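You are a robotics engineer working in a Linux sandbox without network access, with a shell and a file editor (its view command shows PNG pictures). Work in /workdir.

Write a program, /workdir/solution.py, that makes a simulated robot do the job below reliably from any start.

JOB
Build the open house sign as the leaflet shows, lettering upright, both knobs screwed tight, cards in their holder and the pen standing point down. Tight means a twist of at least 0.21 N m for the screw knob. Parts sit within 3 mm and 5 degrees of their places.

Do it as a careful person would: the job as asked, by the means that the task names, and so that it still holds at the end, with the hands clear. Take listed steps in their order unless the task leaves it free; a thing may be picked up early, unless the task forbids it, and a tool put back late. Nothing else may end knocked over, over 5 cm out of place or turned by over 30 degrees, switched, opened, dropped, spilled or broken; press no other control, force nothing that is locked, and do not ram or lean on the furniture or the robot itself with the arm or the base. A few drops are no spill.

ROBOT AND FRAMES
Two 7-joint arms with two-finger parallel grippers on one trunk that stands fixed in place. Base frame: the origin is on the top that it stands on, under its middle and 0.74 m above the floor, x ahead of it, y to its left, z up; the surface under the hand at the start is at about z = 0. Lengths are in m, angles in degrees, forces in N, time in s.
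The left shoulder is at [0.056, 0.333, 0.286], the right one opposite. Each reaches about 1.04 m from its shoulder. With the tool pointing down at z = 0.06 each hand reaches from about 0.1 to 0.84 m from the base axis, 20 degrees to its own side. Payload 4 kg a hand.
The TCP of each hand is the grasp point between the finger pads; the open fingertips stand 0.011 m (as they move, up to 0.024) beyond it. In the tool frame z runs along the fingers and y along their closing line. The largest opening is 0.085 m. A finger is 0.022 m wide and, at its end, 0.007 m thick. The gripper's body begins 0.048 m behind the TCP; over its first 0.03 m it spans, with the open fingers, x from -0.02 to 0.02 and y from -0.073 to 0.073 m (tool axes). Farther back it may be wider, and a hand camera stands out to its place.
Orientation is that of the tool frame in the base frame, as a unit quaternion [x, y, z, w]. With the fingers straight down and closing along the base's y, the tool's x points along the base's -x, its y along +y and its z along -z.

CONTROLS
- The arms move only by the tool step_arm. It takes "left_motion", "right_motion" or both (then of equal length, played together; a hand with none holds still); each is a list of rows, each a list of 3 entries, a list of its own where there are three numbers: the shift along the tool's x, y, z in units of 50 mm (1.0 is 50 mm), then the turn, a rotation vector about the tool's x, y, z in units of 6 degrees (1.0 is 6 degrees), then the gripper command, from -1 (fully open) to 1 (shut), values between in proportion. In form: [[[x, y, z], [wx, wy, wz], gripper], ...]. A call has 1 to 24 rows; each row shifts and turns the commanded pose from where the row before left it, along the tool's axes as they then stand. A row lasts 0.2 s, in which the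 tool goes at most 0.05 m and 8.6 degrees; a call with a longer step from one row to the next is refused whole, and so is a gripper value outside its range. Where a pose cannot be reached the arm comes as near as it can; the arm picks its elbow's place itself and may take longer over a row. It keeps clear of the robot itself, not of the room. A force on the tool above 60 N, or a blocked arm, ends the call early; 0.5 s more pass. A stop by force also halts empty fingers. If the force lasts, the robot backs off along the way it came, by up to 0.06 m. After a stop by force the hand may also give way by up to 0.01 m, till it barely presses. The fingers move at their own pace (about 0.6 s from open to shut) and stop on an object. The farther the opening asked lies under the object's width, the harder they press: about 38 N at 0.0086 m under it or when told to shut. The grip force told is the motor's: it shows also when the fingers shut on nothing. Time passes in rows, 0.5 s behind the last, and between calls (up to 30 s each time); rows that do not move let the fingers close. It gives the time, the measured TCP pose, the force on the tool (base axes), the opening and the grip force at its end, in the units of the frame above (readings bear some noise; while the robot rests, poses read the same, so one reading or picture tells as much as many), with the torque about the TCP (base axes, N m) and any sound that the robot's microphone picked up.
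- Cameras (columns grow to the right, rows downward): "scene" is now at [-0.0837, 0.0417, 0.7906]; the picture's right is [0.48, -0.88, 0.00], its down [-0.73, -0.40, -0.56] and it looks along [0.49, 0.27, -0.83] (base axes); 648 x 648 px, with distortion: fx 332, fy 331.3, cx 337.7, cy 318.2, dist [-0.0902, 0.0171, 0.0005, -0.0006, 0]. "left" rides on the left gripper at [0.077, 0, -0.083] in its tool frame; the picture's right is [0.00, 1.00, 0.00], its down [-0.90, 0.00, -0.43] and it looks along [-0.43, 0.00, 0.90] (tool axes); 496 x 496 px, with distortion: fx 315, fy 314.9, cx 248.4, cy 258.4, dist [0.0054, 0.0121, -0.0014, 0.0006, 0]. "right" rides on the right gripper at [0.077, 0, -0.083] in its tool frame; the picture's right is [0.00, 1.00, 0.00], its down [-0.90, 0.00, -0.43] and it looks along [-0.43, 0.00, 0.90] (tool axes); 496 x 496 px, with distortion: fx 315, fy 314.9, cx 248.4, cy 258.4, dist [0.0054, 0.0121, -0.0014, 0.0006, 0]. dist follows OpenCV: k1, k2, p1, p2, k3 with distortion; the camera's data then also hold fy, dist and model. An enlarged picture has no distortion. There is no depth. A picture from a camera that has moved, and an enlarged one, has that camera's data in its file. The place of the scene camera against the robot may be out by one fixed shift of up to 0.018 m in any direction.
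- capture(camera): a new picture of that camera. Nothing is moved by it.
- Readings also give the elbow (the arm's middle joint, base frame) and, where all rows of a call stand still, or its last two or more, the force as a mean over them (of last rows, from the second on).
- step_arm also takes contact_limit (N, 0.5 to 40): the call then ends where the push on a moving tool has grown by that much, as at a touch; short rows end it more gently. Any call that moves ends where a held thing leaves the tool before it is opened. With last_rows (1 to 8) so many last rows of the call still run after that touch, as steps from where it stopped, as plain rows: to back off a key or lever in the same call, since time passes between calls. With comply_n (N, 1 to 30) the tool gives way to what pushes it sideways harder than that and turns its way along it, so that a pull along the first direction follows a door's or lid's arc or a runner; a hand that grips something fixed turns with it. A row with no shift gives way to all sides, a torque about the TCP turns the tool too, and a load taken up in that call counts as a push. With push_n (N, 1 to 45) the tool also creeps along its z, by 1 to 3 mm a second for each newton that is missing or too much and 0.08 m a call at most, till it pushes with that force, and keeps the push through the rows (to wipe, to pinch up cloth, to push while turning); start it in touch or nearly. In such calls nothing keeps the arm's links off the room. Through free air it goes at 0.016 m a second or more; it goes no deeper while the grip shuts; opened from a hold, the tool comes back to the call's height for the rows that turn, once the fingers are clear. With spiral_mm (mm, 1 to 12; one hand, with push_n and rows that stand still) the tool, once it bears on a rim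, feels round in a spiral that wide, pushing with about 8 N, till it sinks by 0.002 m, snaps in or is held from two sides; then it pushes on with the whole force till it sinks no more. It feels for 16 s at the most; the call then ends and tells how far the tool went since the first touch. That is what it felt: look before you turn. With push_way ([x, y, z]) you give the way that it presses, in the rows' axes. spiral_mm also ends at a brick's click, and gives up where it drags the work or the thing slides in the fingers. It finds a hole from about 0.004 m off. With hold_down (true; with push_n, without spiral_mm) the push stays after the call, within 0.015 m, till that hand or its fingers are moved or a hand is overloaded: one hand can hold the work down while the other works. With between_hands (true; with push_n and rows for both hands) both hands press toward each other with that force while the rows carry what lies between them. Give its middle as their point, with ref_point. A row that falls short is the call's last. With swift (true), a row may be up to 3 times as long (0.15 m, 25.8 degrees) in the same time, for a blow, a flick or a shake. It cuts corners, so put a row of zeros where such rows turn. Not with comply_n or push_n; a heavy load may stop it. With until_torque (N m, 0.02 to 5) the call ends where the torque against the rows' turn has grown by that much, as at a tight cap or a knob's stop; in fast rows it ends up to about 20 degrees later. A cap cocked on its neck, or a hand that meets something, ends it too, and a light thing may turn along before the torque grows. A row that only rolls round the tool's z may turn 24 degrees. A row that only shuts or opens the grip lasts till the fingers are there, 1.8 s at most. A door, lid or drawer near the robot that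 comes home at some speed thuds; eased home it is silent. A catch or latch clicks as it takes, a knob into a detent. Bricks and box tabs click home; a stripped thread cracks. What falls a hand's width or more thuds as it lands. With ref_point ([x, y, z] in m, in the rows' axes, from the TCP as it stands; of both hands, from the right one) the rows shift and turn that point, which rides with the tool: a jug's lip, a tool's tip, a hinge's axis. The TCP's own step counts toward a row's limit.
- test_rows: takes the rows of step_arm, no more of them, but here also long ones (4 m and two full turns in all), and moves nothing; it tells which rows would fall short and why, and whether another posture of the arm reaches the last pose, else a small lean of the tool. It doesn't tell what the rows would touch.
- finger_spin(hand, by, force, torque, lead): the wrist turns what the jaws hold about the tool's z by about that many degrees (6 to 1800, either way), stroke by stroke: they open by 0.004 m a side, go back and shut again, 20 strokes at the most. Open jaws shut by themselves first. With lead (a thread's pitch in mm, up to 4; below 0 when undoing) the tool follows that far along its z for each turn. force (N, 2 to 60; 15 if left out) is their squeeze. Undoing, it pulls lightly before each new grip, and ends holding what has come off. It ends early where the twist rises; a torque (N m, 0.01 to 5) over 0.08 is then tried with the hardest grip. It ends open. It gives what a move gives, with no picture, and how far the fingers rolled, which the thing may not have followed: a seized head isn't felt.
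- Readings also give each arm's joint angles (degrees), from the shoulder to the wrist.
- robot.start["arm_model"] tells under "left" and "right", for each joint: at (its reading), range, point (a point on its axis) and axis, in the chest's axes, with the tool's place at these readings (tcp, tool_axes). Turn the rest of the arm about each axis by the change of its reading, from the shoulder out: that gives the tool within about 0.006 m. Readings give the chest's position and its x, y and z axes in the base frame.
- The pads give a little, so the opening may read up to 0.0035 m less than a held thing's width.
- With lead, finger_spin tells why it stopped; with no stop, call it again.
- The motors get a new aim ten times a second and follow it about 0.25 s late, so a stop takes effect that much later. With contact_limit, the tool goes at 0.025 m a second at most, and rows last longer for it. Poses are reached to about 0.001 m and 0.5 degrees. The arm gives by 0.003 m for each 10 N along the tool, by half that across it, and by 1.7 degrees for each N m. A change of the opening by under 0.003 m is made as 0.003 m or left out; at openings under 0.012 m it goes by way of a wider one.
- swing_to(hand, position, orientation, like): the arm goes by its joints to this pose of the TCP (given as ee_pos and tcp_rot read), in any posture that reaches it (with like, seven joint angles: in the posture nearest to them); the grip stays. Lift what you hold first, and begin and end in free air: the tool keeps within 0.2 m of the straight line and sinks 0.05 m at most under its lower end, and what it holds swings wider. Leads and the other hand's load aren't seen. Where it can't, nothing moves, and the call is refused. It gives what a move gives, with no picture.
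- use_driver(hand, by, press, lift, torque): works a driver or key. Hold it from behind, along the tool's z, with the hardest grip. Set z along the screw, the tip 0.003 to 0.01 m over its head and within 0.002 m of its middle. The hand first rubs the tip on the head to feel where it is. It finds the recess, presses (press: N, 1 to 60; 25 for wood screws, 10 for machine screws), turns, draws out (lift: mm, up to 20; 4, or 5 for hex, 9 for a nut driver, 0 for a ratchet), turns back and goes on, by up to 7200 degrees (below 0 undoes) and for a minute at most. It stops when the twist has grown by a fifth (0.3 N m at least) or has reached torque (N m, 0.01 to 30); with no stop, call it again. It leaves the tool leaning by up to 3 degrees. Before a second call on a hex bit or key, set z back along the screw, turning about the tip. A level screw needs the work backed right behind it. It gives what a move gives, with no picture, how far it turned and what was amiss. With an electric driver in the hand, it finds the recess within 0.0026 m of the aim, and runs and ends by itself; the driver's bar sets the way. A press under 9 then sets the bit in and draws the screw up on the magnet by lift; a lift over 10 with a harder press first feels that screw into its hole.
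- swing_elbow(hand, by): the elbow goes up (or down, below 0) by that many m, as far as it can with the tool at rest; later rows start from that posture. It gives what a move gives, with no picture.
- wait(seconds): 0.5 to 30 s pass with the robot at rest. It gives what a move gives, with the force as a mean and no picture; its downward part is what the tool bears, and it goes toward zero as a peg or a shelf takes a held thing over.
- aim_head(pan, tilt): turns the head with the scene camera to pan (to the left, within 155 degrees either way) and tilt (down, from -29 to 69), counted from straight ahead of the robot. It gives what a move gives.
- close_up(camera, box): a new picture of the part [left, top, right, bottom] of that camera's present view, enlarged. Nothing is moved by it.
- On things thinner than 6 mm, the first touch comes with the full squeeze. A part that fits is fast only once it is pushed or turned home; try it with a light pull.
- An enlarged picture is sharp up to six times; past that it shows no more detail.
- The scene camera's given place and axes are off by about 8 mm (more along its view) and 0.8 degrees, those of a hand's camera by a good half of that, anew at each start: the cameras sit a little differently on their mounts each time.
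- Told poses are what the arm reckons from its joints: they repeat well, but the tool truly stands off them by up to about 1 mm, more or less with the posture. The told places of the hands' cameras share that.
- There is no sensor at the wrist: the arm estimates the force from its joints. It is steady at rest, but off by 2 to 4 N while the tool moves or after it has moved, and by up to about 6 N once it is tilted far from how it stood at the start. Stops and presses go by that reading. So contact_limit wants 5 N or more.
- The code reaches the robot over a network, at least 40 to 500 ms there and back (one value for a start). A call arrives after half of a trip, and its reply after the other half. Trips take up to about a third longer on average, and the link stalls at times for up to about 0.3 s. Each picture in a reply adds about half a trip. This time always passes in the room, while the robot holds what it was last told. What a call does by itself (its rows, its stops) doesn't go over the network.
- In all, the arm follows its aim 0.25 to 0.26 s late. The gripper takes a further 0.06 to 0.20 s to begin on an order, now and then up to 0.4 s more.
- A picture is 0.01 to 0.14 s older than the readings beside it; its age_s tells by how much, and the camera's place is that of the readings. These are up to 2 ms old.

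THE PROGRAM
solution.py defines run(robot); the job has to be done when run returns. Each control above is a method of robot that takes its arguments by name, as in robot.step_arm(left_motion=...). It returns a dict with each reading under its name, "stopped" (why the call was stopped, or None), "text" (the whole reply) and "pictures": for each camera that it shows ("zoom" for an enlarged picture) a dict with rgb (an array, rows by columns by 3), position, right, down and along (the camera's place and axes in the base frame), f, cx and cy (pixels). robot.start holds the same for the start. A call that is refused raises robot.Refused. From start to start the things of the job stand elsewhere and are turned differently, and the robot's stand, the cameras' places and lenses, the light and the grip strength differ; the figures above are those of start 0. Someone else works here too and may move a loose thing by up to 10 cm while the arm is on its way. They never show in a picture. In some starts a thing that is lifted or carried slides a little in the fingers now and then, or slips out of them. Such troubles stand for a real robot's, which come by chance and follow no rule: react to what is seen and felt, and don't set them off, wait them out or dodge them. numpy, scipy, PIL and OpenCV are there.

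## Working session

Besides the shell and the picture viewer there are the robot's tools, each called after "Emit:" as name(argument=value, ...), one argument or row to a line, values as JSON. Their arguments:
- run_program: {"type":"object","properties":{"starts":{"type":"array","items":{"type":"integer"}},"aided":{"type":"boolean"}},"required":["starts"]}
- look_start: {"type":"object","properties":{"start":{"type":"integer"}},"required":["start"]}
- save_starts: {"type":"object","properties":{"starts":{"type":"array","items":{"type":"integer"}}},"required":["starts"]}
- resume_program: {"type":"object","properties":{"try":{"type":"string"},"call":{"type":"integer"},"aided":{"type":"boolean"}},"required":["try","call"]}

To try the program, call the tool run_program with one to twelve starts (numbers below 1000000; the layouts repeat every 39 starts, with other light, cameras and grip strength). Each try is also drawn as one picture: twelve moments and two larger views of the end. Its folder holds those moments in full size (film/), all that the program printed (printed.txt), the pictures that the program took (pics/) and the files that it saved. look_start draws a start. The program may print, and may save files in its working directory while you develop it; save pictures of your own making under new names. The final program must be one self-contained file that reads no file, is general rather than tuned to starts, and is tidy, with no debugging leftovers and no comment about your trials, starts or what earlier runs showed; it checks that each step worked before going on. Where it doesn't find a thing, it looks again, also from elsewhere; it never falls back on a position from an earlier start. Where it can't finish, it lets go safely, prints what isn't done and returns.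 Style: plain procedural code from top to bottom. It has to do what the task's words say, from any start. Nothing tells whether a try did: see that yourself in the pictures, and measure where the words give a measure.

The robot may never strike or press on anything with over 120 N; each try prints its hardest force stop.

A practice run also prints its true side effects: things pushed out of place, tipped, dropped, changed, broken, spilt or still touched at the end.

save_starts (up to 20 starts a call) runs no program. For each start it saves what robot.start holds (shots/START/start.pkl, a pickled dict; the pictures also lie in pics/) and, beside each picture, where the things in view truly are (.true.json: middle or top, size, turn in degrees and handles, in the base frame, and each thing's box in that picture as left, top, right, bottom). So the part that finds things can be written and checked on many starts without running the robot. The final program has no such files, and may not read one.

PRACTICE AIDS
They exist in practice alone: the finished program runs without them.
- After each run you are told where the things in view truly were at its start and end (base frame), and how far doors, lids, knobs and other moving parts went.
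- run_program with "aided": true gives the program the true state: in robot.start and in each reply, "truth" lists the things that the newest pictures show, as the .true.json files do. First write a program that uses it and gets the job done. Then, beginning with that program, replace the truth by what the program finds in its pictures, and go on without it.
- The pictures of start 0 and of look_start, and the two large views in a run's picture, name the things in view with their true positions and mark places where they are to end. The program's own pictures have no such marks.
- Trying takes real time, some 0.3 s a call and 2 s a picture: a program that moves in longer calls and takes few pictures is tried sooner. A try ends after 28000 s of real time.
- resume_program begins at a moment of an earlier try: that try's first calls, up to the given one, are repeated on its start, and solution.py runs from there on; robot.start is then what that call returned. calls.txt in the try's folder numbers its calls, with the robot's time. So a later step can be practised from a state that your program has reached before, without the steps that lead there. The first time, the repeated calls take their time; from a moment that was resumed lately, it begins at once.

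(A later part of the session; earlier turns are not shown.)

View /workdir/runs/002_start1/pics/000_scene.png

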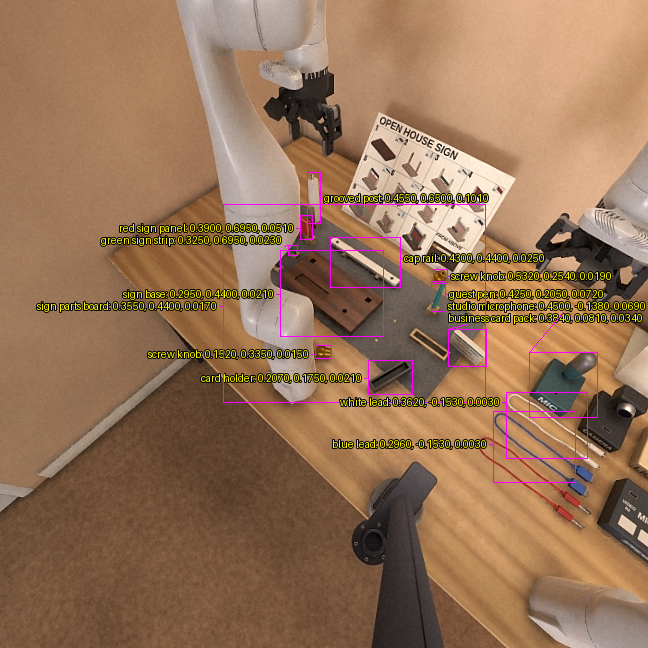

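```bash
cd /workdir; cat > tab.py <<'E'
import json,pickle,glob,collections
for s in range(39):
    th={}
    for c in ['scene','left','right']:
        for t in json.load(open(f'shots/{s}/pics/000_{c}.true.json'))['things']:
            th[(t['name'],tuple(t['centre']))]=t
    st=pickle.load(open(f'shots/{s}/start.pkl','rb'))
    print('--',s,'L',st['left_ee_pos'],'R',st['right_ee_pos'],'head',st['head pan, tilt'],'chest',st['chest position'])
    for k in sorted(th):
        t=th[k]
        if 'lead' in k[0] or 'micro' in k[0]: continue
        print('   ',t['name'],t['centre'],t.get('size'),t.get('yaw'),t.get('tilt'),t.get('foot_top_z'))
E
python3 tab.py | head -230
```

```text
-- 0 L [0.1704, 0.6626, 0.303] R [0.3713, 0.0623, 0.2375] head [28.6, 56.0] chest [-0.0, -0.0001, 0.2858]
    blue sign strip [0.21, 0.645, 0.023] [0.186, 0.006, 0.03] -90.0 0 [0.008, 0.038]
    business card pack [0.378, 0.061, 0.034] [0.089, 0.014, 0.051] -50.0 0 [0.008, 0.059]
    cap rail [0.38, 0.39, 0.025] [0.236, 0.022, 0.01] -90.0 0 [0.02, 0.03]
    card holder [0.152, 0.119, 0.02] [0.1, 0.026, 0.028] 154.0 7 [0.0, 0.041]
    green sign strip [0.275, 0.645, 0.023] [0.186, 0.006, 0.03] -90.0 0 [0.008, 0.038]
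    grooved post [0.405, 0.6, 0.101] [0.02, 0.02, 0.184] 90.0 0 [0.009, 0.193]
    grooved post [0.405, 0.69, 0.101] [0.02, 0.02, 0.184] -90.0 0 [0.009, 0.193]
    guest pen [0.375, 0.155, 0.072] [0.011, 0.011, 0.128] -90.0 0 [0.008, 0.136]
    red sign panel [0.34, 0.645, 0.051] [0.186, 0.006, 0.086] -90.0 0 [0.008, 0.094]
    screw knob [0.292, 0.249, 0.023] [0.03, 0.03, 0.037] 74.0 90 [0.006, 0.04]
    screw knob [0.382, 0.207, 0.023] [0.03, 0.03, 0.037] 139.0 90 [0.006, 0.04]
    sign base [0.245, 0.39, 0.021] [0.25, 0.13, 0.026] -90.0 0 [0.008, 0.034]
-- 1 L [0.363, 0.5522, 0.3675] R [0.376, 0.0057, 0.3639] head [41.7, 58.1] chest [0.0001, -0.0, 0.2856]
    blue sign strip [0.26, 0.695, 0.023] [0.186, 0.006, 0.03] -90.0 0 [0.008, 0.038]
    business card pack [0.384, 0.081, 0.034] [0.089, 0.014, 0.051] 83.0 0 [0.008, 0.059]
    cap rail [0.43, 0.44, 0.025] [0.236, 0.022, 0.01] -90.0 0 [0.02, 0.03]
    card holder [0.207, 0.175, 0.021] [0.1, 0.026, 0.028] -19.0 8 [0.0, 0.042]
    green sign strip [0.325, 0.695, 0.023] [0.186, 0.006, 0.03] -90.0 0 [0.008, 0.038]
    grooved post [0.455, 0.65, 0.101] [0.02, 0.02, 0.184] 90.0 0 [0.009, 0.193]
    grooved post [0.455, 0.74, 0.101] [0.02, 0.02, 0.184] -90.0 0 [0.009, 0.193]
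    guest pen [0.425, 0.205, 0.072] [0.011, 0.011, 0.128] -90.0 0 [0.008, 0.136]
    red sign panel [0.39, 0.695, 0.051] [0.186, 0.006, 0.086] -90.0 0 [0.008, 0.094]
    screw knob [0.152, 0.335, 0.015] [0.03, 0.03, 0.037] -147.0 90 [-0.004, 0.034]
    screw knob [0.532, 0.254, 0.019] [0.03, 0.03, 0.037] -3.0 157 [-0.006, 0.043]
    sign base [0.295, 0.44, 0.021] [0.25, 0.13, 0.026] -90.0 0 [0.008, 0.034]
    sign parts board [0.355, 0.44, 0.017] [0.72, 0.28, 0.034] -90.0 0 [0.0, 0.034]
-- 2 L [0.4159, 0.6272, 0.2692] R [0.3751, 0.0396, 0.3474] head [33.6, 53.7] chest [-0.0001, 0.0, 0.2859]
    blue sign strip [0.26, 0.595, 0.023] [0.186, 0.006, 0.03] -90.0 0 [0.008, 0.038]
    business card pack [0.531, 0.064, 0.007] [0.089, 0.014, 0.051] 81.0 90 [0.0, 0.014]
    cap rail [0.43, 0.34, 0.025] [0.236, 0.022, 0.01] -90.0 0 [0.02, 0.03]
    card holder [0.22, 0.017, 0.022] [0.1, 0.026, 0.028] 33.0 0 [0.008, 0.036]
    green sign strip [0.325, 0.595, 0.023] [0.186, 0.006, 0.03] -90.0 0 [0.008, 0.038]
    grooved post [0.455, 0.55, 0.101] [0.02, 0.02, 0.184] 90.0 0 [0.009, 0.193]
    grooved post [0.455, 0.64, 0.101] [0.02, 0.02, 0.184] -90.0 0 [0.009, 0.193]
    guest pen [0.425, 0.105, 0.072] [0.011, 0.011, 0.128] -90.0 0 [0.008, 0.136]
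    red sign panel [0.39, 0.595, 0.051] [0.186, 0.006, 0.086] -90.0 0 [0.008, 0.094]
    screw knob [0.295, 0.139, 0.023] [0.03, 0.03, 0.037] 106.0 90 [0.006, 0.04]
    screw knob [0.376, 0.16, 0.023] [0.03, 0.03, 0.037] -146.0 90 [0.006, 0.04]
    sign base [0.295, 0.34, 0.021] [0.25, 0.13, 0.026] -90.0 0 [0.008, 0.034]
    sign leaflet [0.628, 0.4, 0.133] [0.42, 0.193, 0.265] -84.0 0 [0.0, 0.265]
    sign parts board [0.355, 0.34, 0.017] [0.72, 0.28, 0.034] -90.0 0 [0.0, 0.034]
-- 3 L [0.2094, 0.7815, 0.2768] R [0.4511, 0.0893, 0.2835] head [31.1, 54.2] chest [0.0, 0.0001, 0.2858]
    blue sign strip [0.26, 0.595, 0.023] [0.186, 0.006, 0.03] -90.0 0 [0.008, 0.038]
    business card pack [0.447, 0.035, 0.034] [0.089, 0.014, 0.051] 104.0 0 [0.008, 0.059]
    cap rail [0.43, 0.34, 0.025] [0.236, 0.022, 0.01] -90.0 0 [0.02, 0.03]
    card holder [0.277, 0.015, 0.022] [0.1, 0.026, 0.028] -126.0 0 [0.008, 0.036]
    green sign strip [0.325, 0.595, 0.023] [0.186, 0.006, 0.03] -90.0 0 [0.008, 0.038]
    grooved post [0.455, 0.55, 0.101] [0.02, 0.02, 0.184] 90.0 0 [0.009, 0.193]
    grooved post [0.455, 0.64, 0.101] [0.02, 0.02, 0.184] -90.0 0 [0.009, 0.193]
    guest pen [0.425, 0.105, 0.072] [0.011, 0.011, 0.128] -90.0 0 [0.008, 0.136]
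    red sign panel [0.39, 0.595, 0.051] [0.186, 0.006, 0.086] -90.0 0 [0.008, 0.094]
    screw knob [0.188, 0.127, 0.015] [0.03, 0.03, 0.037] -44.0 90 [-0.001, 0.031]
    screw knob [0.482, 0.233, 0.023] [0.03, 0.03, 0.037] -170.0 90 [0.008, 0.038]
    sign base [0.295, 0.34, 0.021] [0.25, 0.13, 0.026] -90.0 0 [0.008, 0.034]
    sign leaflet [0.622, 0.286, 0.133] [0.42, 0.193, 0.265] -88.0 0 [0.0, 0.265]
    sign parts board [0.355, 0.34, 0.017] [0.72, 0.28, 0.034] -90.0 0 [0.0, 0.034]
-- 4 L [0.3845, 0.5429, 0.3239] R [0.3723, 0.0533, 0.2863] head [29.1, 54.0] chest [0.0, 0.0, 0.2858]
    blue sign strip [0.26, 0.595, 0.023] [0.186, 0.006, 0.03] -90.0 0 [0.008, 0.038]
    business card pack [0.466, 0.027, 0.034] [0.089, 0.014, 0.051] -49.0 0 [0.008, 0.059]
    cap rail [0.43, 0.34, 0.025] [0.236, 0.022, 0.01] -90.0 0 [0.02, 0.03]
    card holder [0.238, 0.043, 0.022] [0.1, 0.026, 0.028] -131.0 0 [0.008, 0.036]
    green sign strip [0.325, 0.595, 0.023] [0.186, 0.006, 0.03] -90.0 0 [0.008, 0.038]
    grooved post [0.455, 0.55, 0.101] [0.02, 0.02, 0.184] 90.0 0 [0.009, 0.193]
    grooved post [0.455, 0.64, 0.101] [0.02, 0.02, 0.184] -90.0 0 [0.009, 0.193]
    guest pen [0.425, 0.105, 0.072] [0.011, 0.011, 0.128] -90.0 0 [0.008, 0.136]
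    red sign panel [0.39, 0.595, 0.051] [0.186, 0.006, 0.086] -90.0 0 [0.008, 0.094]
    screw knob [0.172, 0.173, 0.015] [0.03, 0.03, 0.037] 166.0 90 [-0.004, 0.034]
    screw knob [0.476, 0.182, 0.023] [0.03, 0.03, 0.037] -132.0 90 [0.006, 0.04]
    sign base [0.295, 0.34, 0.021] [0.25, 0.13, 0.026] -90.0 0 [0.008, 0.034]
    sign leaflet [0.635, 0.248, 0.133] [0.42, 0.193, 0.265] -94.0 0 [0.0, 0.265]
    sign parts board [0.355, 0.34, 0.017] [0.72, 0.28, 0.034] -90.0 0 [0.0, 0.034]
-- 5 L [0.4241, 0.5567, 0.3638] R [0.3755, 0.0232, 0.3173] head [32.5, 55.9] chest [0.0002, -0.0, 0.2859]
    blue sign strip [0.26, 0.595, 0.023] [0.186, 0.006, 0.03] -90.0 0 [0.008, 0.038]
    business card pack [0.49, 0.096, 0.034] [0.089, 0.014, 0.051] 113.0 0 [0.008, 0.059]
    cap rail [0.43, 0.34, 0.025] [0.236, 0.022, 0.01] -90.0 0 [0.02, 0.03]
    card holder [0.205, -0.006, 0.021] [0.1, 0.026, 0.028] 154.0 8 [0.0, 0.042]
    green sign strip [0.325, 0.595, 0.023] [0.186, 0.006, 0.03] -90.0 0 [0.008, 0.038]
    grooved post [0.455, 0.55, 0.101] [0.02, 0.02, 0.184] 90.0 0 [0.009, 0.193]
    grooved post [0.455, 0.64, 0.101] [0.02, 0.02, 0.184] -90.0 0 [0.009, 0.193]
    guest pen [0.425, 0.105, 0.072] [0.011, 0.011, 0.128] -90.0 0 [0.008, 0.136]
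    red sign panel [0.39, 0.595, 0.051] [0.186, 0.006, 0.086] -90.0 0 [0.008, 0.094]
    screw knob [0.173, 0.218, 0.015] [0.03, 0.03, 0.037] -104.0 90 [-0.004, 0.034]
    screw knob [0.428, 0.148, 0.023] [0.03, 0.03, 0.037] -156.0 90 [0.008, 0.038]
    sign base [0.295, 0.34, 0.021] [0.25, 0.13, 0.026] -90.0 0 [0.008, 0.034]
    sign parts board [0.355, 0.34, 0.017] [0.72, 0.28, 0.034] -90.0 0 [0.0, 0.034]
-- 6 L [0.209, 0.7821, 0.2615] R [0.3732, 0.047, 0.2625] head [38.1, 53.1] chest [-0.0002, 0.0002, 0.286]
    blue sign strip [0.26, 0.695, 0.023] [0.186, 0.006, 0.03] -90.0 0 [0.008, 0.038]
    business card pack [0.39, 0.129, 0.034] [0.089, 0.014, 0.051] 49.0 0 [0.008, 0.059]
    cap rail [0.43, 0.44, 0.025] [0.236, 0.022, 0.01] -90.0 0 [0.02, 0.03]
    card holder [0.231, 0.179, 0.022] [0.1, 0.026, 0.028] -108.0 0 [0.008, 0.036]
    desk camera [0.45, -0.262, 0.051] [0.084, 0.11, 0.102] -90.0 0 [0.0, 0.102]
    green sign strip [0.325, 0.695, 0.023] [0.186, 0.006, 0.03] -90.0 0 [0.008, 0.038]
    grooved post [0.455, 0.65, 0.101] [0.02, 0.02, 0.184] 90.0 0 [0.009, 0.193]
    grooved post [0.455, 0.74, 0.101] [0.02, 0.02, 0.184] -90.0 0 [0.009, 0.193]
    guest pen [0.425, 0.205, 0.072] [0.011, 0.011, 0.128] -90.0 0 [0.008, 0.136]
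    red sign panel [0.39, 0.695, 0.051] [0.186, 0.006, 0.086] -90.0 0 [0.008, 0.094]
    screw knob [0.305, 0.167, 0.023] [0.03, 0.03, 0.037] 175.0 90 [0.008, 0.038]
    screw knob [0.386, 0.238, 0.023] [0.03, 0.03, 0.037] 146.0 90 [0.008, 0.038]
-- 7 L [0.3938, 0.5776, 0.3089] R [0.3702, 0.063, 0.2372] head [37.7, 60.0] chest [0.0001, 0.0, 0.2858]
    blue sign strip [0.26, 0.645, 0.023] [0.186, 0.006, 0.03] -90.0 0 [0.008, 0.038]
    business card pack [0.34, 0.105, 0.034] [0.089, 0.014, 0.051] -90.0 0 [0.008, 0.059]
    cap rail [0.43, 0.39, 0.025] [0.236, 0.022, 0.01] -90.0 0 [0.02, 0.03]
    card holder [0.207, 0.004, 0.014] [0.1, 0.026, 0.028] 148.0 0 [0.0, 0.028]
    green sign strip [0.325, 0.645, 0.023] [0.186, 0.006, 0.03] -90.0 0 [0.008, 0.038]
    grooved post [0.455, 0.6, 0.101] [0.02, 0.02, 0.184] 90.0 0 [0.009, 0.193]
    grooved post [0.455, 0.69, 0.101] [0.02, 0.02, 0.184] -90.0 0 [0.009, 0.193]
    guest pen [0.425, 0.155, 0.072] [0.011, 0.011, 0.128] -90.0 0 [0.008, 0.136]
    red sign panel [0.39, 0.645, 0.051] [0.186, 0.006, 0.086] -90.0 0 [0.008, 0.094]
    screw knob [0.229, 0.169, 0.023] [0.03, 0.03, 0.037] -148.0 90 [0.008, 0.038]
    screw knob [0.44, 0.237, 0.023] [0.03, 0.03, 0.037] 60.0 90 [0.008, 0.038]
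    sign base [0.295, 0.39, 0.021] [0.25, 0.13, 0.026] -90.0 0 [0.008, 0.034]
    sign leaflet [0.614, 0.402, 0.133] [0.42, 0.193, 0.265] -91.0 0 [0.0, 0.265]
    sign parts board [0.355, 0.39, 0.017] [0.72, 0.28, 0.034] -90.0 0 [0.0, 0.034]
-- 8 L [0.3897, 0.466, 0.3367] R [0.3736, 0.0451, 0.3288] head [31.4, 57.0] chest [0.0, 0.0001, 0.2858]
    blue sign strip [0.26, 0.595, 0.023] [0.186, 0.006, 0.03] -90.0 0 [0.008, 0.038]
    business card pack [0.452, 0.038, 0.034] [0.089, 0.014, 0.051] -23.0 0 [0.008, 0.059]
    cap rail [0.43, 0.34, 0.025] [0.236, 0.022, 0.01] -90.0 0 [0.02, 0.03]
    card holder [0.225, 0.022, 0.022] [0.1, 0.026, 0.028] 16.0 0 [0.008, 0.036]
    green sign strip [0.325, 0.595, 0.023] [0.186, 0.006, 0.03] -90.0 0 [0.008, 0.038]
    grooved post [0.455, 0.55, 0.101] [0.02, 0.02, 0.184] 90.0 0 [0.009, 0.193]
    grooved post [0.455, 0.64, 0.101] [0.02, 0.02, 0.184] -90.0 0 [0.009, 0.193]
    guest pen [0.425, 0.105, 0.072] [0.011, 0.011, 0.128] -90.0 0 [0.008, 0.136]
    red sign panel [0.39, 0.595, 0.051] [0.186, 0.006, 0.086] -90.0 0 [0.008, 0.094]
    screw knob [0.238, 0.15, 0.023] [0.03, 0.03, 0.037] -167.0 90 [0.006, 0.04]
    screw knob [0.362, 0.162, 0.023] [0.03, 0.03, 0.037] -107.0 90 [0.006, 0.04]
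    sign base [0.295, 0.34, 0.021] [0.25, 0.13, 0.026] -90.0 0 [0.008, 0.034]
    sign leaflet [0.631, 0.375, 0.133] [0.42, 0.193, 0.265] -84.0 0 [0.0, 0.265]
    sign parts board [0.355, 0.34, 0.017] [0.72, 0.28, 0.034] -90.0 0 [0.0, 0.034]
-- 9 L [0.3831, 0.4976, 0.3654] R [0.3734, 0.0472, 0.3383] head [37.9, 58.5] chest [0.0001, -0.0, 0.286]
    blue sign strip [0.26, 0.645, 0.023] [0.186, 0.006, 0.03] -90.0 0 [0.008, 0.038]
    business card pack [0.37, 0.087, 0.034] [0.089, 0.014, 0.051] 102.0 0 [0.008, 0.059]
    cap rail [0.43, 0.39, 0.025] [0.236, 0.022, 0.01] -90.0 0 [0.02, 0.03]
    card holder [0.205, 0.074, 0.021] [0.1, 0.026, 0.028] -42.0 8 [0.0, 0.041]
    green sign strip [0.325, 0.645, 0.023] [0.186, 0.006, 0.03] -90.0 0 [0.008, 0.038]
    grooved post [0.455, 0.6, 0.101] [0.02, 0.02, 0.184] 90.0 0 [0.009, 0.193]
    grooved post [0.455, 0.69, 0.101] [0.02, 0.02, 0.184] -90.0 0 [0.009, 0.193]
    guest pen [0.425, 0.155, 0.072] [0.011, 0.011, 0.128] -90.0 0 [0.008, 0.136]
    red sign panel [0.39, 0.645, 0.051] [0.186, 0.006, 0.086] -90.0 0 [0.008, 0.094]
    screw knob [0.173, 0.276, 0.015] [0.03, 0.03, 0.037] -16.0 90 [-0.001, 0.031]
    screw knob [0.542, 0.342, 0.015] [0.03, 0.03, 0.037] -179.0 90 [-0.002, 0.032]
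    sign base [0.295, 0.39, 0.021] [0.25, 0.13, 0.026] -90.0 0 [0.008, 0.034]
    sign leaflet [0.651, 0.329, 0.133] [0.42, 0.193, 0.265] -95.0 0 [0.0, 0.265]
    sign parts board [0.355, 0.39, 0.017] [0.72, 0.28, 0.034] -90.0 0 [0.0, 0.034]
-- 10 L [0.1689, 0.6626, 0.3284] R [0.3741, 0.034, 0.2909] head [38.2, 53.7] chest [-0.0001, -0.0001, 0.2858]
    blue sign strip [0.21, 0.645, 0.023] [0.186, 0.006, 0.03] -90.0 0 [0.008, 0.038]
    business card pack [0.422, 0.083, 0.034] [0.089, 0.014, 0.051] -127.0 0 [0.008, 0.059]
    cap rail [0.38, 0.39, 0.025] [0.236, 0.022, 0.01] -90.0 0 [0.02, 0.03]
    card holder [0.187, 0.068, 0.022] [0.1, 0.026, 0.028] -9.0 0 [0.008, 0.036]
    green sign strip [0.275, 0.645, 0.023] [0.186, 0.006, 0.03] -90.0 0 [0.008, 0.038]
    grooved post [0.405, 0.6, 0.101] [0.02, 0.02, 0.184] 90.0 0 [0.009, 0.193]
    grooved post [0.405, 0.69, 0.101] [0.02, 0.02, 0.184] -90.0 0 [0.009, 0.193]
    guest pen [0.375, 0.155, 0.072] [0.011, 0.011, 0.128] -90.0 0 [0.008, 0.136]
    red sign panel [0.34, 0.645, 0.051] [0.186, 0.006, 0.086] -90.0 0 [0.008, 0.094]
    screw knob [0.127, 0.216, 0.015] [0.03, 0.03, 0.037] 128.0 90 [-0.006, 0.036]
    screw knob [0.491, 0.222, 0.015] [0.03, 0.03, 0.037] -15.0 90 [-0.006, 0.036]
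    sign base [0.245, 0.39, 0.021] [0.25, 0.13, 0.026] -90.0 0 [0.008, 0.034]
-- 11 L [0.3598, 0.513, 0.3512] R [0.3746, 0.0292, 0.3223] head [39.0, 55.6] chest [0.0002, -0.0, 0.286]
    blue sign strip [0.26, 0.645, 0.023] [0.186, 0.006, 0.03] -90.0 0 [0.008, 0.038]
    business card pack [0.378, 0.164, 0.034] [0.089, 0.014, 0.051] 94.0 0 [0.008, 0.059]
    cap rail [0.43, 0.39, 0.025] [0.236, 0.022, 0.01] -90.0 0 [0.02, 0.03]
    card holder [0.209, -0.008, 0.014] [0.1, 0.026, 0.028] 171.0 0 [0.0, 0.028]
    green sign strip [0.325, 0.645, 0.023] [0.186, 0.006, 0.03] -90.0 0 [0.008, 0.038]
    grooved post [0.455, 0.6, 0.101] [0.02, 0.02, 0.184] 90.0 0 [0.009, 0.193]
    grooved post [0.455, 0.69, 0.101] [0.02, 0.02, 0.184] -90.0 0 [0.009, 0.193]
    guest pen [0.425, 0.155, 0.072] [0.011, 0.011, 0.128] -90.0 0 [0.008, 0.136]
    red sign panel [0.39, 0.645, 0.051] [0.186, 0.006, 0.086] -90.0 0 [0.008, 0.094]
    screw knob [0.154, 0.274, 0.015] [0.03, 0.03, 0.037] 41.0 90 [-0.005, 0.035]
    screw knob [0.474, 0.303, 0.023] [0.03, 0.03, 0.037] 171.0 90 [0.008, 0.038]
    sign base [0.295, 0.39, 0.021] [0.25, 0.13, 0.026] -90.0 0 [0.008, 0.034]
    sign parts board [0.355, 0.39, 0.017] [0.72, 0.28, 0.034] -90.0 0 [0.0, 0.034]
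-- 12 L [0.4003, 0.4829, 0.3042] R [0.4523, 0.0821, 0.298] head [26.8, 56.5] chest [0.0, 0.0, 0.2857]
    blue sign strip [0.26, 0.595, 0.023] [0.186, 0.006, 0.03] -90.0 0 [0.008, 0.038]
    business card pack [0.427, 0.022, 0.034] [0.089, 0.014, 0.051] -107.0 0 [0.008, 0.059]
    cap rail [0.43, 0.34, 0.025] [0.236, 0.022, 0.01] -90.0 0 [0.02, 0.03]
    card holder [0.194, 0.027, 0.019] [0.1, 0.026, 0.028] 130.0 7 [0.0, 0.039]
    green sign strip [0.325, 0.595, 0.023] [0.186, 0.006, 0.03] -90.0 0 [0.008, 0.038]
    grooved post [0.455, 0.55, 0.101] [0.02, 0.02, 0.184] 90.0 0 [0.009, 0.193]
    grooved post [0.455, 0.64, 0.101] [0.02, 0.02, 0.184] -90.0 0 [0.009, 0.193]
    guest pen [0.425, 0.105, 0.072] [0.011, 0.011, 0.128] -90.0 0 [0.008, 0.136]
    red sign panel [0.39, 0.595, 0.051] [0.186, 0.006, 0.086] -90.0 0 [0.008, 0.094]
    screw knob [0.177, 0.187, 0.015] [0.03, 0.03, 0.037] 75.0 90 [-0.001, 0.031]
    screw knob [0.517, 0.403, 0.018] [0.03, 0.03, 0.037] 29.0 123 [-0.007, 0.042]
    sign base [0.295, 0.34, 0.021] [0.25, 0.13, 0.026] -90.0 0 [0.008, 0.034]
    sign leaflet [0.65, 0.369, 0.133] [0.42, 0.193, 0.265] -88.0 0 [0.0, 0.265]
    sign parts board [0.355, 0.34, 0.017] [0.72, 0.28, 0.034] -90.0 0 [0.0, 0.034]
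-- 13 L [0.4441, 0.6076, 0.2618] R [0.3757, 0.0274, 0.327] head [26.8, 54.5] chest [0.0001, -0.0001, 0.2857]
    blue sign strip [0.26, 0.595, 0.023] [0.186, 0.006, 0.03] -90.0 0 [0.008, 0.038]
    business card pack [0.472, 0.023, 0.034] [0.089, 0.014, 0.051] 83.0 0 [0.008, 0.059]
    cap rail [0.43, 0.34, 0.025] [0.236, 0.022, 0.01] -90.0 0 [0.02, 0.03]
    card holder [0.222, 0.007, 0.022] [0.1, 0.026, 0.028] -37.0 0 [0.008, 0.036]
    green sign strip [0.325, 0.595, 0.023] [0.186, 0.006, 0.03] -90.0 0 [0.008, 0.038]
    grooved post [0.455, 0.55, 0.101] [0.02, 0.02, 0.184] 90.0 0 [0.009, 0.193]
    grooved post [0.455, 0.64, 0.101] [0.02, 0.02, 0.184] -90.0 0 [0.009, 0.193]
    guest pen [0.425, 0.105, 0.072] [0.011, 0.011, 0.128] -90.0 0 [0.008, 0.136]
    red sign panel [0.39, 0.595, 0.051] [0.186, 0.006, 0.086] -90.0 0 [0.008, 0.094]
    screw knob [0.302, 0.112, 0.023] [0.03, 0.03, 0.037] 27.0 90 [0.008, 0.038]
    screw knob [0.48, 0.242, 0.023] [0.03, 0.03, 0.037] -158.0 90 [0.008, 0.038]
    sign base [0.295, 0.34, 0.021] [0.25, 0.13, 0.026] -90.0 0 [0.008, 0.034]
    sign leaflet [0.649, 0.372, 0.133] [0.42, 0.193, 0.265] -94.0 0 [0.0, 0.265]
    sign parts board [0.355, 0.34, 0.017] [0.72, 0.28, 0.034] -90.0 0 [0.0, 0.034]
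-- 14 L [0.4238, 0.4623, 0.3529] R [0.3762, 0.0099, 0.3345] head [34.8, 52.3] chest [0.0, -0.0001, 0.2859]
    blue sign strip [0.26, 0.695, 0.023] [0.186, 0.006, 0.03] -90.0 0 [0.008, 0.038]
    business card pack [0.424, 0.087, 0.034] [0.089, 0.014, 0.051] -152.0 0 [0.008, 0.059]
    cap rail [0.43, 0.44, 0.025] [0.236, 0.022, 0.01] -90.0 0 [0.02, 0.03]
    card holder [0.238, 0.167, 0.022] [0.1, 0.026, 0.028] -12.0 0 [0.008, 0.036]
    green sign strip [0.325, 0.695, 0.023] [0.186, 0.006, 0.03] -90.0 0 [0.008, 0.038]
    grooved post [0.455, 0.65, 0.101] [0.02, 0.02, 0.184] 90.0 0 [0.009, 0.193]
    grooved post [0.455, 0.74, 0.101] [0.02, 0.02, 0.184] -90.0 0 [0.009, 0.193]
    guest pen [0.425, 0.205, 0.072] [0.011, 0.011, 0.128] -90.0 0 [0.008, 0.136]
    red sign panel [0.39, 0.695, 0.051] [0.186, 0.006, 0.086] -90.0 0 [0.008, 0.094]
    screw knob [0.178, 0.263, 0.015] [0.03, 0.03, 0.037] 1.0 90 [-0.001, 0.031]
    screw knob [0.474, 0.318, 0.023] [0.03, 0.03, 0.037] -130.0 90 [0.006, 0.04]
    sign base [0.295, 0.44, 0.021] [0.25, 0.13, 0.026] -90.0 0 [0.008, 0.034]
    sign leaflet [0.637, 0.477, 0.133] [0.42, 0.193, 0.265] -92.0 0 [0.0, 0.265]
    sign parts board [0.355, 0.44, 0.017] [0.72, 0.28, 0.034] -90.0 0 [0.0, 0.034]
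-- 15 L [0.1674, 0.6628, 0.3457] R [0.4531, 0.0786, 0.3144] head [37.6, 56.7] chest [-0.0001, 0.0001, 0.2858]
    blue sign strip [0.26, 0.695, 0.023] [0.186, 0.006, 0.03] -90.0 0 [0.008, 0.038]
    business card pack [0.427, 0.045, 0.012] [0.089, 0.014, 0.051] 35.0 95 [0.0, 0.023]
    cap rail [0.43, 0.44, 0.025] [0.236, 0.022, 0.01] -90.0 0 [0.02, 0.03]
    card holder [0.189, 0.093, 0.018] [0.1, 0.026, 0.028] 129.0 25 [0.0, 0.036]
    green sign strip [0.325, 0.695, 0.023] [0.186, 0.006, 0.03] -90.0 0 [0.008, 0.038]
    grooved post [0.455, 0.65, 0.101] [0.02, 0.02, 0.184] 90.0 0 [0.009, 0.193]
    grooved post [0.455, 0.74, 0.101] [0.02, 0.02, 0.184] -90.0 0 [0.009, 0.193]
    guest pen [0.425, 0.205, 0.072] [0.011, 0.011, 0.128] -90.0 0 [0.008, 0.136]
    red sign panel [0.39, 0.695, 0.051] [0.186, 0.006, 0.086] -90.0 0 [0.008, 0.094]
    screw knob [0.315, 0.088, 0.023] [0.03, 0.03, 0.037] -90.0 90 [0.006, 0.04]
    screw knob [0.532, 0.376, 0.015] [0.03, 0.03, 0.037] 51.0 90 [-0.006, 0.036]
    sign base [0.295, 0.44, 0.021] [0.25, 0.13, 0.026] -90.0 0 [0.008, 0.034]
    sign parts board [0.355, 0.44, 0.017] [0.72, 0.28, 0.034] -90.0 0 [0.0, 0.034]Traceback (most recent call last):
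  File "/workdir/tab.py", line 12, in <module>
    print('   ',t['name'],t['centre'],t.get('size'),t.get('yaw'),t.get('tilt'),t.get('foot_top_z'))
    ~~~~~^^^^^^^^^^^^^^^^^^^^^^^^^^^^^^^^^^^^^^^^^^^^^^^^^^^^^^^^^^^^^^^^^^^^^^^^^^^^^^^^^^^^^^^^^^
BrokenPipeError: [Errno 32] Broken pipe
```

```bash
cd /workdir; cat > tab.py <<'E'
import json,pickle,glob,collections
for s in range(39):
    th={}
    for c in ['scene','left','right']:
        for t in json.load(open(f'shots/{s}/pics/000_{c}.true.json'))['things']:
            th[(t['name'],tuple(t['centre']))]=t
    g=lambda n:[t for k,t in sorted(th.items()) if k[0]==n]
    f=lambda t:"(%.3f %.3f %.3f y%d t%d)"%(*t['centre'],t['yaw'],t['tilt'])
    pen=g('guest pen')[0]['centre']
    print(s,'B %.3f %.3f'%(pen[0]-.13,pen[1]+.235),'pack',*map(f,g('business card pack')),'hold',*map(f,g('card holder')),'kn',*map(f,g('screw knob')),'P',*[t['yaw'] for t in g('grooved post')+g('red sign panel')+g('green sign strip')+g('blue sign strip')+g('cap rail')])
E
python3 tab.py
```

```text
0 B 0.245 0.390 pack (0.378 0.061 0.034 y-50 t0) hold (0.152 0.119 0.020 y154 t7) kn (0.292 0.249 0.023 y74 t90) (0.382 0.207 0.023 y139 t90) P 90.0 -90.0 -90.0 -90.0 -90.0 -90.0
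1 B 0.295 0.440 pack (0.384 0.081 0.034 y83 t0) hold (0.207 0.175 0.021 y-19 t8) kn (0.152 0.335 0.015 y-147 t90) (0.532 0.254 0.019 y-3 t157) P 90.0 -90.0 -90.0 -90.0 -90.0 -90.0
2 B 0.295 0.340 pack (0.531 0.064 0.007 y81 t90) hold (0.220 0.017 0.022 y33 t0) kn (0.295 0.139 0.023 y106 t90) (0.376 0.160 0.023 y-146 t90) P 90.0 -90.0 -90.0 -90.0 -90.0 -90.0
3 B 0.295 0.340 pack (0.447 0.035 0.034 y104 t0) hold (0.277 0.015 0.022 y-126 t0) kn (0.188 0.127 0.015 y-44 t90) (0.482 0.233 0.023 y-170 t90) P 90.0 -90.0 -90.0 -90.0 -90.0 -90.0
4 B 0.295 0.340 pack (0.466 0.027 0.034 y-49 t0) hold (0.238 0.043 0.022 y-131 t0) kn (0.172 0.173 0.015 y166 t90) (0.476 0.182 0.023 y-132 t90) P 90.0 -90.0 -90.0 -90.0 -90.0 -90.0
5 B 0.295 0.340 pack (0.490 0.096 0.034 y113 t0) hold (0.205 -0.006 0.021 y154 t8) kn (0.173 0.218 0.015 y-104 t90) (0.428 0.148 0.023 y-156 t90) P 90.0 -90.0 -90.0 -90.0 -90.0 -90.0
6 B 0.295 0.440 pack (0.390 0.129 0.034 y49 t0) hold (0.231 0.179 0.022 y-108 t0) kn (0.305 0.167 0.023 y175 t90) (0.386 0.238 0.023 y146 t90) P 90.0 -90.0 -90.0 -90.0 -90.0 -90.0
7 B 0.295 0.390 pack (0.340 0.105 0.034 y-90 t0) hold (0.207 0.004 0.014 y148 t0) kn (0.229 0.169 0.023 y-148 t90) (0.440 0.237 0.023 y60 t90) P 90.0 -90.0 -90.0 -90.0 -90.0 -90.0
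8 B 0.295 0.340 pack (0.452 0.038 0.034 y-23 t0) hold (0.225 0.022 0.022 y16 t0) kn (0.238 0.150 0.023 y-167 t90) (0.362 0.162 0.023 y-107 t90) P 90.0 -90.0 -90.0 -90.0 -90.0 -90.0
9 B 0.295 0.390 pack (0.370 0.087 0.034 y102 t0) hold (0.205 0.074 0.021 y-42 t8) kn (0.173 0.276 0.015 y-16 t90) (0.542 0.342 0.015 y-179 t90) P 90.0 -90.0 -90.0 -90.0 -90.0 -90.0
10 B 0.245 0.390 pack (0.422 0.083 0.034 y-127 t0) hold (0.187 0.068 0.022 y-9 t0) kn (0.127 0.216 0.015 y128 t90) (0.491 0.222 0.015 y-15 t90) P 90.0 -90.0 -90.0 -90.0 -90.0 -90.0
11 B 0.295 0.390 pack (0.378 0.164 0.034 y94 t0) hold (0.209 -0.008 0.014 y171 t0) kn (0.154 0.274 0.015 y41 t90) (0.474 0.303 0.023 y171 t90) P 90.0 -90.0 -90.0 -90.0 -90.0 -90.0
12 B 0.295 0.340 pack (0.427 0.022 0.034 y-107 t0) hold (0.194 0.027 0.019 y130 t7) kn (0.177 0.187 0.015 y75 t90) (0.517 0.403 0.018 y29 t123) P 90.0 -90.0 -90.0 -90.0 -90.0 -90.0
13 B 0.295 0.340 pack (0.472 0.023 0.034 y83 t0) hold (0.222 0.007 0.022 y-37 t0) kn (0.302 0.112 0.023 y27 t90) (0.480 0.242 0.023 y-158 t90) P 90.0 -90.0 -90.0 -90.0 -90.0 -90.0
14 B 0.295 0.440 pack (0.424 0.087 0.034 y-152 t0) hold (0.238 0.167 0.022 y-12 t0) kn (0.178 0.263 0.015 y1 t90) (0.474 0.318 0.023 y-130 t90) P 90.0 -90.0 -90.0 -90.0 -90.0 -90.0
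15 B 0.295 0.440 pack (0.427 0.045 0.012 y35 t95) hold (0.189 0.093 0.018 y129 t25) kn (0.315 0.088 0.023 y-90 t90) (0.532 0.376 0.015 y51 t90) P 90.0 -90.0 -90.0 -90.0 -90.0 -90.0
16 B 0.295 0.440 pack (0.378 0.115 0.034 y61 t0) hold (0.209 0.109 0.021 y73 t16) kn (0.182 0.230 0.015 y25 t90) (0.513 0.296 0.016 y-41 t99) P 90.0 -90.0 -90.0 -90.0 -90.0 -90.0
17 B 0.295 0.340 pack (0.391 0.095 0.034 y88 t0) hold (0.225 0.005 0.022 y51 t0) kn (0.181 0.294 0.015 y112 t90) (0.473 0.157 0.023 y-24 t90) P 90.0 -90.0 -90.0 -90.0 -90.0 -90.0
18 B 0.295 0.390 pack (0.488 0.114 0.034 y120 t0) hold (0.188 0.111 0.019 y-57 t7) kn (0.181 0.208 0.015 y-147 t90) (0.384 0.224 0.023 y119 t90) P 90.0 -90.0 -90.0 -90.0 -90.0 -90.0
19 B 0.295 0.340 pack (0.424 -0.007 0.034 y-113 t0) hold (0.220 0.099 0.022 y-13 t0) kn (0.155 0.251 0.015 y-49 t90) (0.448 0.164 0.023 y-90 t90) P 90.0 -90.0 -90.0 -90.0 -90.0 -90.0
20 B 0.295 0.440 pack (0.395 0.042 0.026 y177 t0) hold (0.224 0.203 0.022 y159 t0) kn (0.221 0.596 0.023 y-102 t90) (0.544 0.500 0.015 y-166 t90) P 90.0 -90.0 -90.0 -90.0 -90.0 -90.0
21 B 0.295 0.440 pack (0.375 0.084 0.034 y-91 t0) hold (0.237 0.129 0.022 y-143 t0) kn (0.143 0.322 0.015 y88 t90) (0.458 0.271 0.023 y-177 t90) P 90.0 -90.0 -90.0 -90.0 -90.0 -90.0
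22 B 0.245 0.390 pack (0.358 0.105 0.034 y-161 t0) hold (0.215 0.025 0.021 y-119 t9) kn (0.238 0.195 0.023 y176 t90) (0.427 0.271 0.023 y174 t90) P 90.0 -90.0 -90.0 -90.0 -90.0 -90.0
23 B 0.295 0.340 pack (0.426 0.001 0.034 y77 t0) hold (0.191 -0.047 0.014 y114 t0) kn (0.180 0.216 0.015 y106 t90) (0.475 0.174 0.023 y-170 t90) P 90.0 -90.0 -90.0 -90.0 -90.0 -90.0
24 B 0.295 0.340 pack (0.473 0.053 0.034 y108 t0) hold (0.146 0.023 0.014 y-73 t0) kn (0.184 0.225 0.015 y-86 t90) (0.377 0.172 0.023 y102 t90) P 90.0 -90.0 -90.0 -90.0 -90.0 -90.0
25 B 0.245 0.390 pack (0.299 0.020 0.032 y63 t10) hold (0.189 0.142 0.022 y-54 t0) kn (0.219 0.236 0.023 y109 t90) (0.316 0.170 0.023 y-108 t90) P 90.0 -90.0 -90.0 -90.0 -90.0 -90.0
26 B 0.245 0.390 pack (0.400 0.091 0.034 y160 t0) hold (0.230 0.061 0.022 y-25 t0) kn (0.133 0.205 0.015 y-31 t90) (0.427 0.247 0.023 y144 t90) P 90.0 -90.0 -90.0 -90.0 -90.0 -90.0
27 B 0.245 0.390 pack (0.323 0.046 0.034 y68 t0) hold (0.042 0.144 0.014 y54 t0) kn (0.128 0.224 0.015 y-158 t90) (0.459 0.373 0.016 y-48 t99) P 90.0 -90.0 -90.0 -90.0 -90.0 -90.0
28 B 0.245 0.340 pack (0.433 0.080 0.034 y-105 t0) hold (0.034 0.110 0.014 y21 t0) kn (0.235 0.134 0.023 y-177 t90) (0.498 0.205 0.015 y14 t90) P 90.0 -90.0 -90.0 -90.0 -90.0 -90.0
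29 B 0.295 0.340 pack (0.413 0.022 0.034 y58 t0) hold (0.239 0.041 0.022 y-108 t0) kn (0.174 0.262 0.015 y29 t90) (0.511 0.162 0.016 y23 t100) P 90.0 -90.0 -90.0 -90.0 -90.0 -90.0
30 B 0.295 0.340 pack (0.448 0.063 0.034 y165 t0) hold (0.188 0.034 0.019 y-127 t7) kn (0.106 0.144 0.015 y120 t90) (0.359 0.122 0.023 y-136 t90) P 90.0 -90.0 -90.0 -90.0 -90.0 -90.0
31 B 0.295 0.440 pack (0.452 0.141 0.034 y130 t0) hold (0.309 0.063 0.020 y99 t7) kn (0.234 0.259 0.023 y157 t90) (0.537 0.339 0.015 y32 t90) P 90.0 -90.0 -90.0 -90.0 -90.0 -90.0
32 B 0.295 0.340 pack (0.381 0.033 0.034 y115 t0) hold (0.217 0.058 0.022 y-151 t0) kn (0.176 0.214 0.015 y-146 t90) (0.371 0.132 0.023 y132 t90) P 90.0 -90.0 -90.0 -90.0 -90.0 -90.0
33 B 0.295 0.440 pack (0.354 0.045 0.007 y8 t90) hold (0.239 0.104 0.022 y89 t0) kn (0.173 0.370 0.015 y37 t90) (0.443 0.263 0.023 y101 t90) P 90.0 -90.0 -90.0 -90.0 -90.0 -90.0
34 B 0.295 0.390 pack (0.463 0.100 0.034 y160 t0) hold (0.236 0.088 0.022 y158 t0) kn (0.289 0.230 0.023 y145 t90) (0.467 0.181 0.023 y-34 t90) P 90.0 -90.0 -90.0 -90.0 -90.0 -90.0
35 B 0.245 0.390 pack (0.322 0.046 0.034 y-88 t0) hold (0.159 0.067 0.021 y41 t9) kn (0.171 0.190 0.023 y160 t90) (0.425 0.345 0.023 y-114 t90) P 90.0 -90.0 -90.0 -90.0 -90.0 -90.0
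36 B 0.295 0.440 pack (0.364 0.085 0.034 y77 t0) hold (0.110 0.172 0.014 y-59 t0) kn (0.206 0.263 0.017 y-155 t105) (0.540 0.320 0.015 y6 t90) P 90.0 -90.0 -90.0 -90.0 -90.0 -90.0
37 B 0.245 0.390 pack (0.315 0.154 0.034 y131 t0) hold (0.215 0.055 0.022 y-74 t0) kn (0.171 0.234 0.023 y115 t90) (0.488 0.320 0.015 y-38 t90) P 90.0 -90.0 -90.0 -90.0 -90.0 -90.0
38 B 0.295 0.390 pack (0.368 0.064 0.034 y87 t0) hold (0.148 0.138 0.014 y89 t0) kn (0.305 0.121 0.023 y-177 t90) (0.452 0.237 0.023 y147 t90) P 90.0 -90.0 -90.0 -90.0 -90.0 -90.0
```

```bash
cd /workdir; cat > solution.py <<'E'
import numpy as np, pickle
from PIL import Image
from scipy.spatial.transform import Rotation as Rot
def run(robot):
    print([m for m in dir(robot) if not m.startswith('__')])
    r=robot.swing_to(hand='left',position=[0.3,0.7,0.40],orientation=[0,1,0,0])
    print(r.keys()); print(r['text'])
    r=robot.swing_to(hand='right',position=[0.35,-0.2,0.40],orientation=[0,1,0,0])
    r=robot.aim_head(pan=30,tilt=50)
    print(r['text'])
    r=robot.capture(camera='scene')
    p=r['pictures']['scene']
    def px(P):
        d=np.array(P)-p['position']
        return p['cx']+p['f']*d@p['right']/(d@p['along']),p['cy']+p['f']*d@p['down']/(d@p['along'])
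    u,v=px([0.6,0.4,0.13])
    for du,dv,w in [(0,0,85),(-35,-25,40),(35,-15,40),(-35,25,40),(35,35,40)]:
        r=robot.close_up(camera='scene',box=[int(u+du-w),int(v+dv-w),int(u+du+w),int(v+dv+w)])
        print(r['text'],{k:(x if k!='rgb' else x.shape) for k,x in r['pictures']['zoom'].items()})
    u,v=px([0.3,0.4,0.02])
    r=robot.close_up(camera='scene',box=[int(u-150),int(v-150),int(u+150),int(v+150)])
    # hand camera on the leaflet
    R=Rot.from_euler('y',-35,degrees=True)*Rot.from_quat([0,1,0,0])
    for y in [0.48,0.3]:
        r=robot.swing_to(hand='left',position=[0.42,y,0.27],orientation=list(R.as_quat()))
        r=robot.capture(camera='left')
        for b in [[0,0,248,248],[248,0,496,248],[124,100,372,348]]:
            r=robot.close_up(camera='left',box=b)
E
```

```text
(no output)
```

Emit:
run_program(
  starts=[7],
  aided=true,
)

```text
start 7: the program ran to its end; ended at 14 s after 20 calls; force stops 0; side effects: none; picture: runs/004_start7/film.png
truly, at the start (base frame, m): grooved post middle [0.455, 0.69, 0.101], turned -90.0 degrees; grooved post middle [0.455, 0.6, 0.101], turned 90.0 degrees; green sign strip middle [0.325, 0.645, 0.023], turned -90.0 degrees; red sign panel middle [0.39, 0.645, 0.051], turned -90.0 degrees; blue sign strip middle [0.26, 0.645, 0.023], turned -90.0 degrees; cap rail middle [0.43, 0.39, 0.025], turned -90.0 degrees; card holder middle [0.207, 0.004, 0.014], turned 148.0 degrees; business card pack middle [0.34, 0.105, 0.034], turned -90.0 degrees; guest pen middle [0.425, 0.155, 0.072], turned -90.0 degrees; screw knob middle [0.229, 0.169, 0.023], turned -148.0 degrees; screw knob middle [0.44, 0.237, 0.023], turned 60.0 degrees; studio microphone middle [0.45, -0.188, 0.069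], turned -90.0 degrees; sign parts board middle [0.355, 0.39, 0.017], turned -90.0 degrees; white lead middle [0.362, -0.203, 0.003]; sign leaflet middle [0.614, 0.402, 0.133], turned -91.0 degrees; sign base middle [0.295, 0.39, 0.021], turned -90.0 degrees
truly, at the end (base frame, m): grooved post middle [0.455, 0.6, 0.101], turned 90.0 degrees; green sign strip middle [0.325, 0.645, 0.023], turned -90.0 degrees; red sign panel middle [0.39, 0.645, 0.051], turned -90.0 degrees; cap rail middle [0.43, 0.39, 0.025], turned -90.0 degrees; card holder middle [0.207, 0.004, 0.014], turned 148.0 degrees; business card pack middle [0.34, 0.105, 0.034], turned -90.0 degrees; guest pen middle [0.425, 0.155, 0.072], turned -90.0 degrees; screw knob middle [0.229, 0.169, 0.023], turned -148.0 degrees; screw knob middle [0.44, 0.237, 0.023], turned 60.0 degrees; sign leaflet middle [0.614, 0.402, 0.133], turned -91.0 degrees; sign base middle [0.295, 0.39, 0.021], turned -90.0 degrees; sign parts board middle [0.355, 0.39, 0.017], turned -90.0 degrees; studio microphone middle [0.45, -0.188, 0.069], turned -90.0 degrees; white lead middle [0.362, -0.203, 0.003]; desk camera middle [0.45, -0.313, 0.051], turned -90.0 degrees; blue lead middle [0.296, -0.203, 0.003]
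ght_joint angles: [51.0, 29.2, -0.8, 80.6, 0.4, 70.2, 128.1]
right_elbow: [0.1932, -0.174, 0.653]
chest position: [0.0001, 0.0, 0.2858]
chest axes: [[1.0, 0.0001, 0.0], [-0.0001, 1.0, 0.0], [0.0, 0.0, 1.0]]
head pan, tilt: [37.7, 60.0]
t: 5.2
left_ee_pos: [0.2998, 0.7001, 0.3998]
left_tcp_rot: [0.0, 1.0, 0.0, 0.0]
left_wrist_force: [0.9, -1.1, -0.6]
left_ft_torque: [0.1, -0.06, 0.06]
left_grip_width: 0.0853
left_finger_force: 0.1
left_joint angles: [-41.0, 18.0, 24.6, 68.9, -7.4, 94.6, -116.1]
left_elbow: [0.1561, 0.422, 0.6848]
right_ee_pos: [0.3498, -0.2002, 0.3999]
right_tcp_rot: [-0.001, 1.0, -0.002, 0.002]
right_wrist_force: [1.7, -0.8, -1.1]
right_ft_torque: [0.17, 0.31, 0.08]
right_grip_width: 0.0853
right_finger_force: 0.0
right_joint angles: [27.3, 0.2, 3.2, 89.2, 0.2, 90.4, 156.0]
right_elbow: [0.0641, -0.334, 0.707]
chest position: [0.0001, 0.0, 0.2858]
chest axes: [[1.0, 0.0, 0.0], [0.0, 1.0, 0.0], [0.0, 0.0, 1.0]]
head pan, tilt: [30.0, 50.0]
3.71 times; it has an f, cx and cy of its own {'position': array([-0.0775,  0.0476,  0.8001]), 'right': array([ 0.4994, -0.8664,  0.    ]), 'down': array([-0.6636, -0.3825, -0.6429]), 'along': array([ 0.557 ,  0.3211, -0.7659]), 'f': 1066.6, 'cx': 287.6, 'cy': 494.5, 'age_s': 0.041, 'rgb': (648, 648, 3)}
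7.89 times; it has an f, cx and cy of its own {'position': array([-0.0775,  0.0476,  0.8001]), 'right': array([ 0.4994, -0.8664,  0.    ]), 'down': array([-0.6636, -0.3825, -0.6429]), 'along': array([ 0.557 ,  0.3211, -0.7659]), 'f': 2270.2, 'cx': 530.4, 'cy': 879.2, 'age_s': 0.028, 'rgb': (648, 648, 3)}
7.88 times; it has an f, cx and cy of its own {'position': array([-0.0775,  0.0476,  0.8001]), 'right': array([ 0.4994, -0.8664,  0.    ]), 'down': array([-0.6636, -0.3825, -0.6429]), 'along': array([ 0.557 ,  0.3211, -0.7659]), 'f': 2267.6, 'cx': -31.9, 'cy': 799.4, 'age_s': 0.025, 'rgb': (648, 648, 3)}
8.02 times; it has an f, cx and cy of its own {'position': array([-0.0775,  0.0476,  0.8001]), 'right': array([ 0.4994, -0.8664,  0.    ]), 'down': array([-0.6636, -0.3825, -0.6429]), 'along': array([ 0.557 ,  0.3211, -0.7659]), 'f': 2307.7, 'cx': 531.9, 'cy': 480.0, 'age_s': 0.046, 'rgb': (648, 648, 3)}
8.00 times; it has an f, cx and cy of its own {'position': array([-0.0775,  0.0476,  0.8001]), 'right': array([ 0.4994, -0.8664,  0.    ]), 'down': array([-0.6636, -0.3825, -0.6429]), 'along': array([ 0.557 ,  0.3211, -0.7659]), 'f': 2302.2, 'cx': -34.3, 'cy': 398.9, 'age_s': 0.023, 'rgb': (648, 648, 3)}
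```

```bash
cd /workdir; ls runs/004_start7 runs/004_start7/*/; head -c 1500 runs/004_start7/printed.txt; cat runs/004_start7/calls.txt
```

```text
runs/004_start7:
calls.txt
film
film.png
pics
printed.txt
solution.py

runs/004_start7/film/:
00_0s.png
01_0s.png
02_5s.png
03_5s.png
04_5s.png
05_5s.png
06_5s.png
07_10s.png
08_10s.png
09_10s.png
10_14s.png
11_14s.png

runs/004_start7/pics/:
000_left.json
000_left.png
000_right.json
000_right.png
000_scene.json
000_scene.png
005_scene.json
005_scene.png
006_zoom.json
006_zoom.png
007_zoom.json
007_zoom.png
008_zoom.json
008_zoom.png
009_zoom.json
009_zoom.png
010_zoom.json
010_zoom.png
011_zoom.json
011_zoom.png
013_left.json
013_left.png
014_zoom.json
014_zoom.png
015_zoom.json
015_zoom.png
016_zoom.json
016_zoom.png
019_left.json
019_left.png
020_zoom.json
020_zoom.png
021_zoom.json
021_zoom.png
022_zoom.json
022_zoom.png
['Refused', '_answer', '_n', 'start']
dict_keys(['stopped', 'text', 't', 'left_ee_pos', 'left_tcp_rot', 'left_wrist_force', 'left_ft_torque', 'left_grip_width', 'left_finger_force', 'left_joint angles', 'left_elbow', 'right_ee_pos', 'right_tcp_rot', 'right_wrist_force', 'right_ft_torque', 'right_grip_width', 'right_finger_force', 'right_joint angles', 'right_elbow', 'chest position', 'chest axes', 'head pan, tilt', 'truth', 'pictures'])
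t: 1.9
left_ee_pos: [0.2996, 0.7002, 0.3995]
left_tcp_rot: [0.0, 1.0, -0.001, 0.001]
left_wrist_force: [1.0, -1.0, -0.7]
left_ft_torque: [0.09, -0.03, 0.07]
left_grip_width: 0.0853
left_finger_force: 0.0
left_joint angles: [-41.1, 18.0, 24.6, 68.9, -7.5, 94.6, -116.0]
left_elbow: [0.1561, 0.422, 0.6848]
right_ee_pos: [0.3702, 0.0631, 0.2372]
right_tcp_rot: [0.0, 1.0, 0.0, 0.0]
right_wrist_force: [0.0, 0.0, 0.0]
right_ft_torque: [-0.01, 0.0, 0.0]
right_grip_width: 0.0853
right_finger_force: 0.1
right_joint angles: [51.0, 29.2, -0.8, 80.6, 0.4, 70.2, 128.1]
right_elbow: [0.1932, -0.174, 0.653]
chest position: [0.0001, 0.0, 0.2858]
chest axes: [[1.0, 0.0001, 0.0], [-0.0001, 1.0, 0.0], [0.0, 0.0, 1.0]]
head pan, tilt: [37.7, 60.0]
t: 5.2
left_ee_pos: [0.2998, 0.7001, 0.3998]
left_tcp_rot: [0.0, 1.0, 0.0, 0.0]
left_wrist_force: [0.9, -1.1, -0.6]
left_ft_torque: [0.1, -0.06, 0.06]
left_grip_width: 0.0853
left_finger_force: 0.1
left_joint angles: [-41.0, 18.0, 24.6, 68.9, -7.4, 94.6, -116.1]
left_elbow: [0.1561, 0.422, 0.6848]
right_ee_pos: [0.3498, 1 1.9 s swing_to
2 4.0 s swing_to
3 5.2 s aim_head
4 5.3 s capture
5 5.4 s close_up
6 5.5 s close_up
7 5.7 s close_up
8 5.8 s close_up
9 5.9 s close_up
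10 6.0 s close_up
11 9.9 s swing_to
12 9.9 s capture
13 10.1 s close_up
14 10.2 s close_up
15 10.3 s close_up
16 13.4 s swing_to
17 13.5 s capture
18 13.6 s close_up
19 13.7 s close_up
20 13.8 s close_up
```

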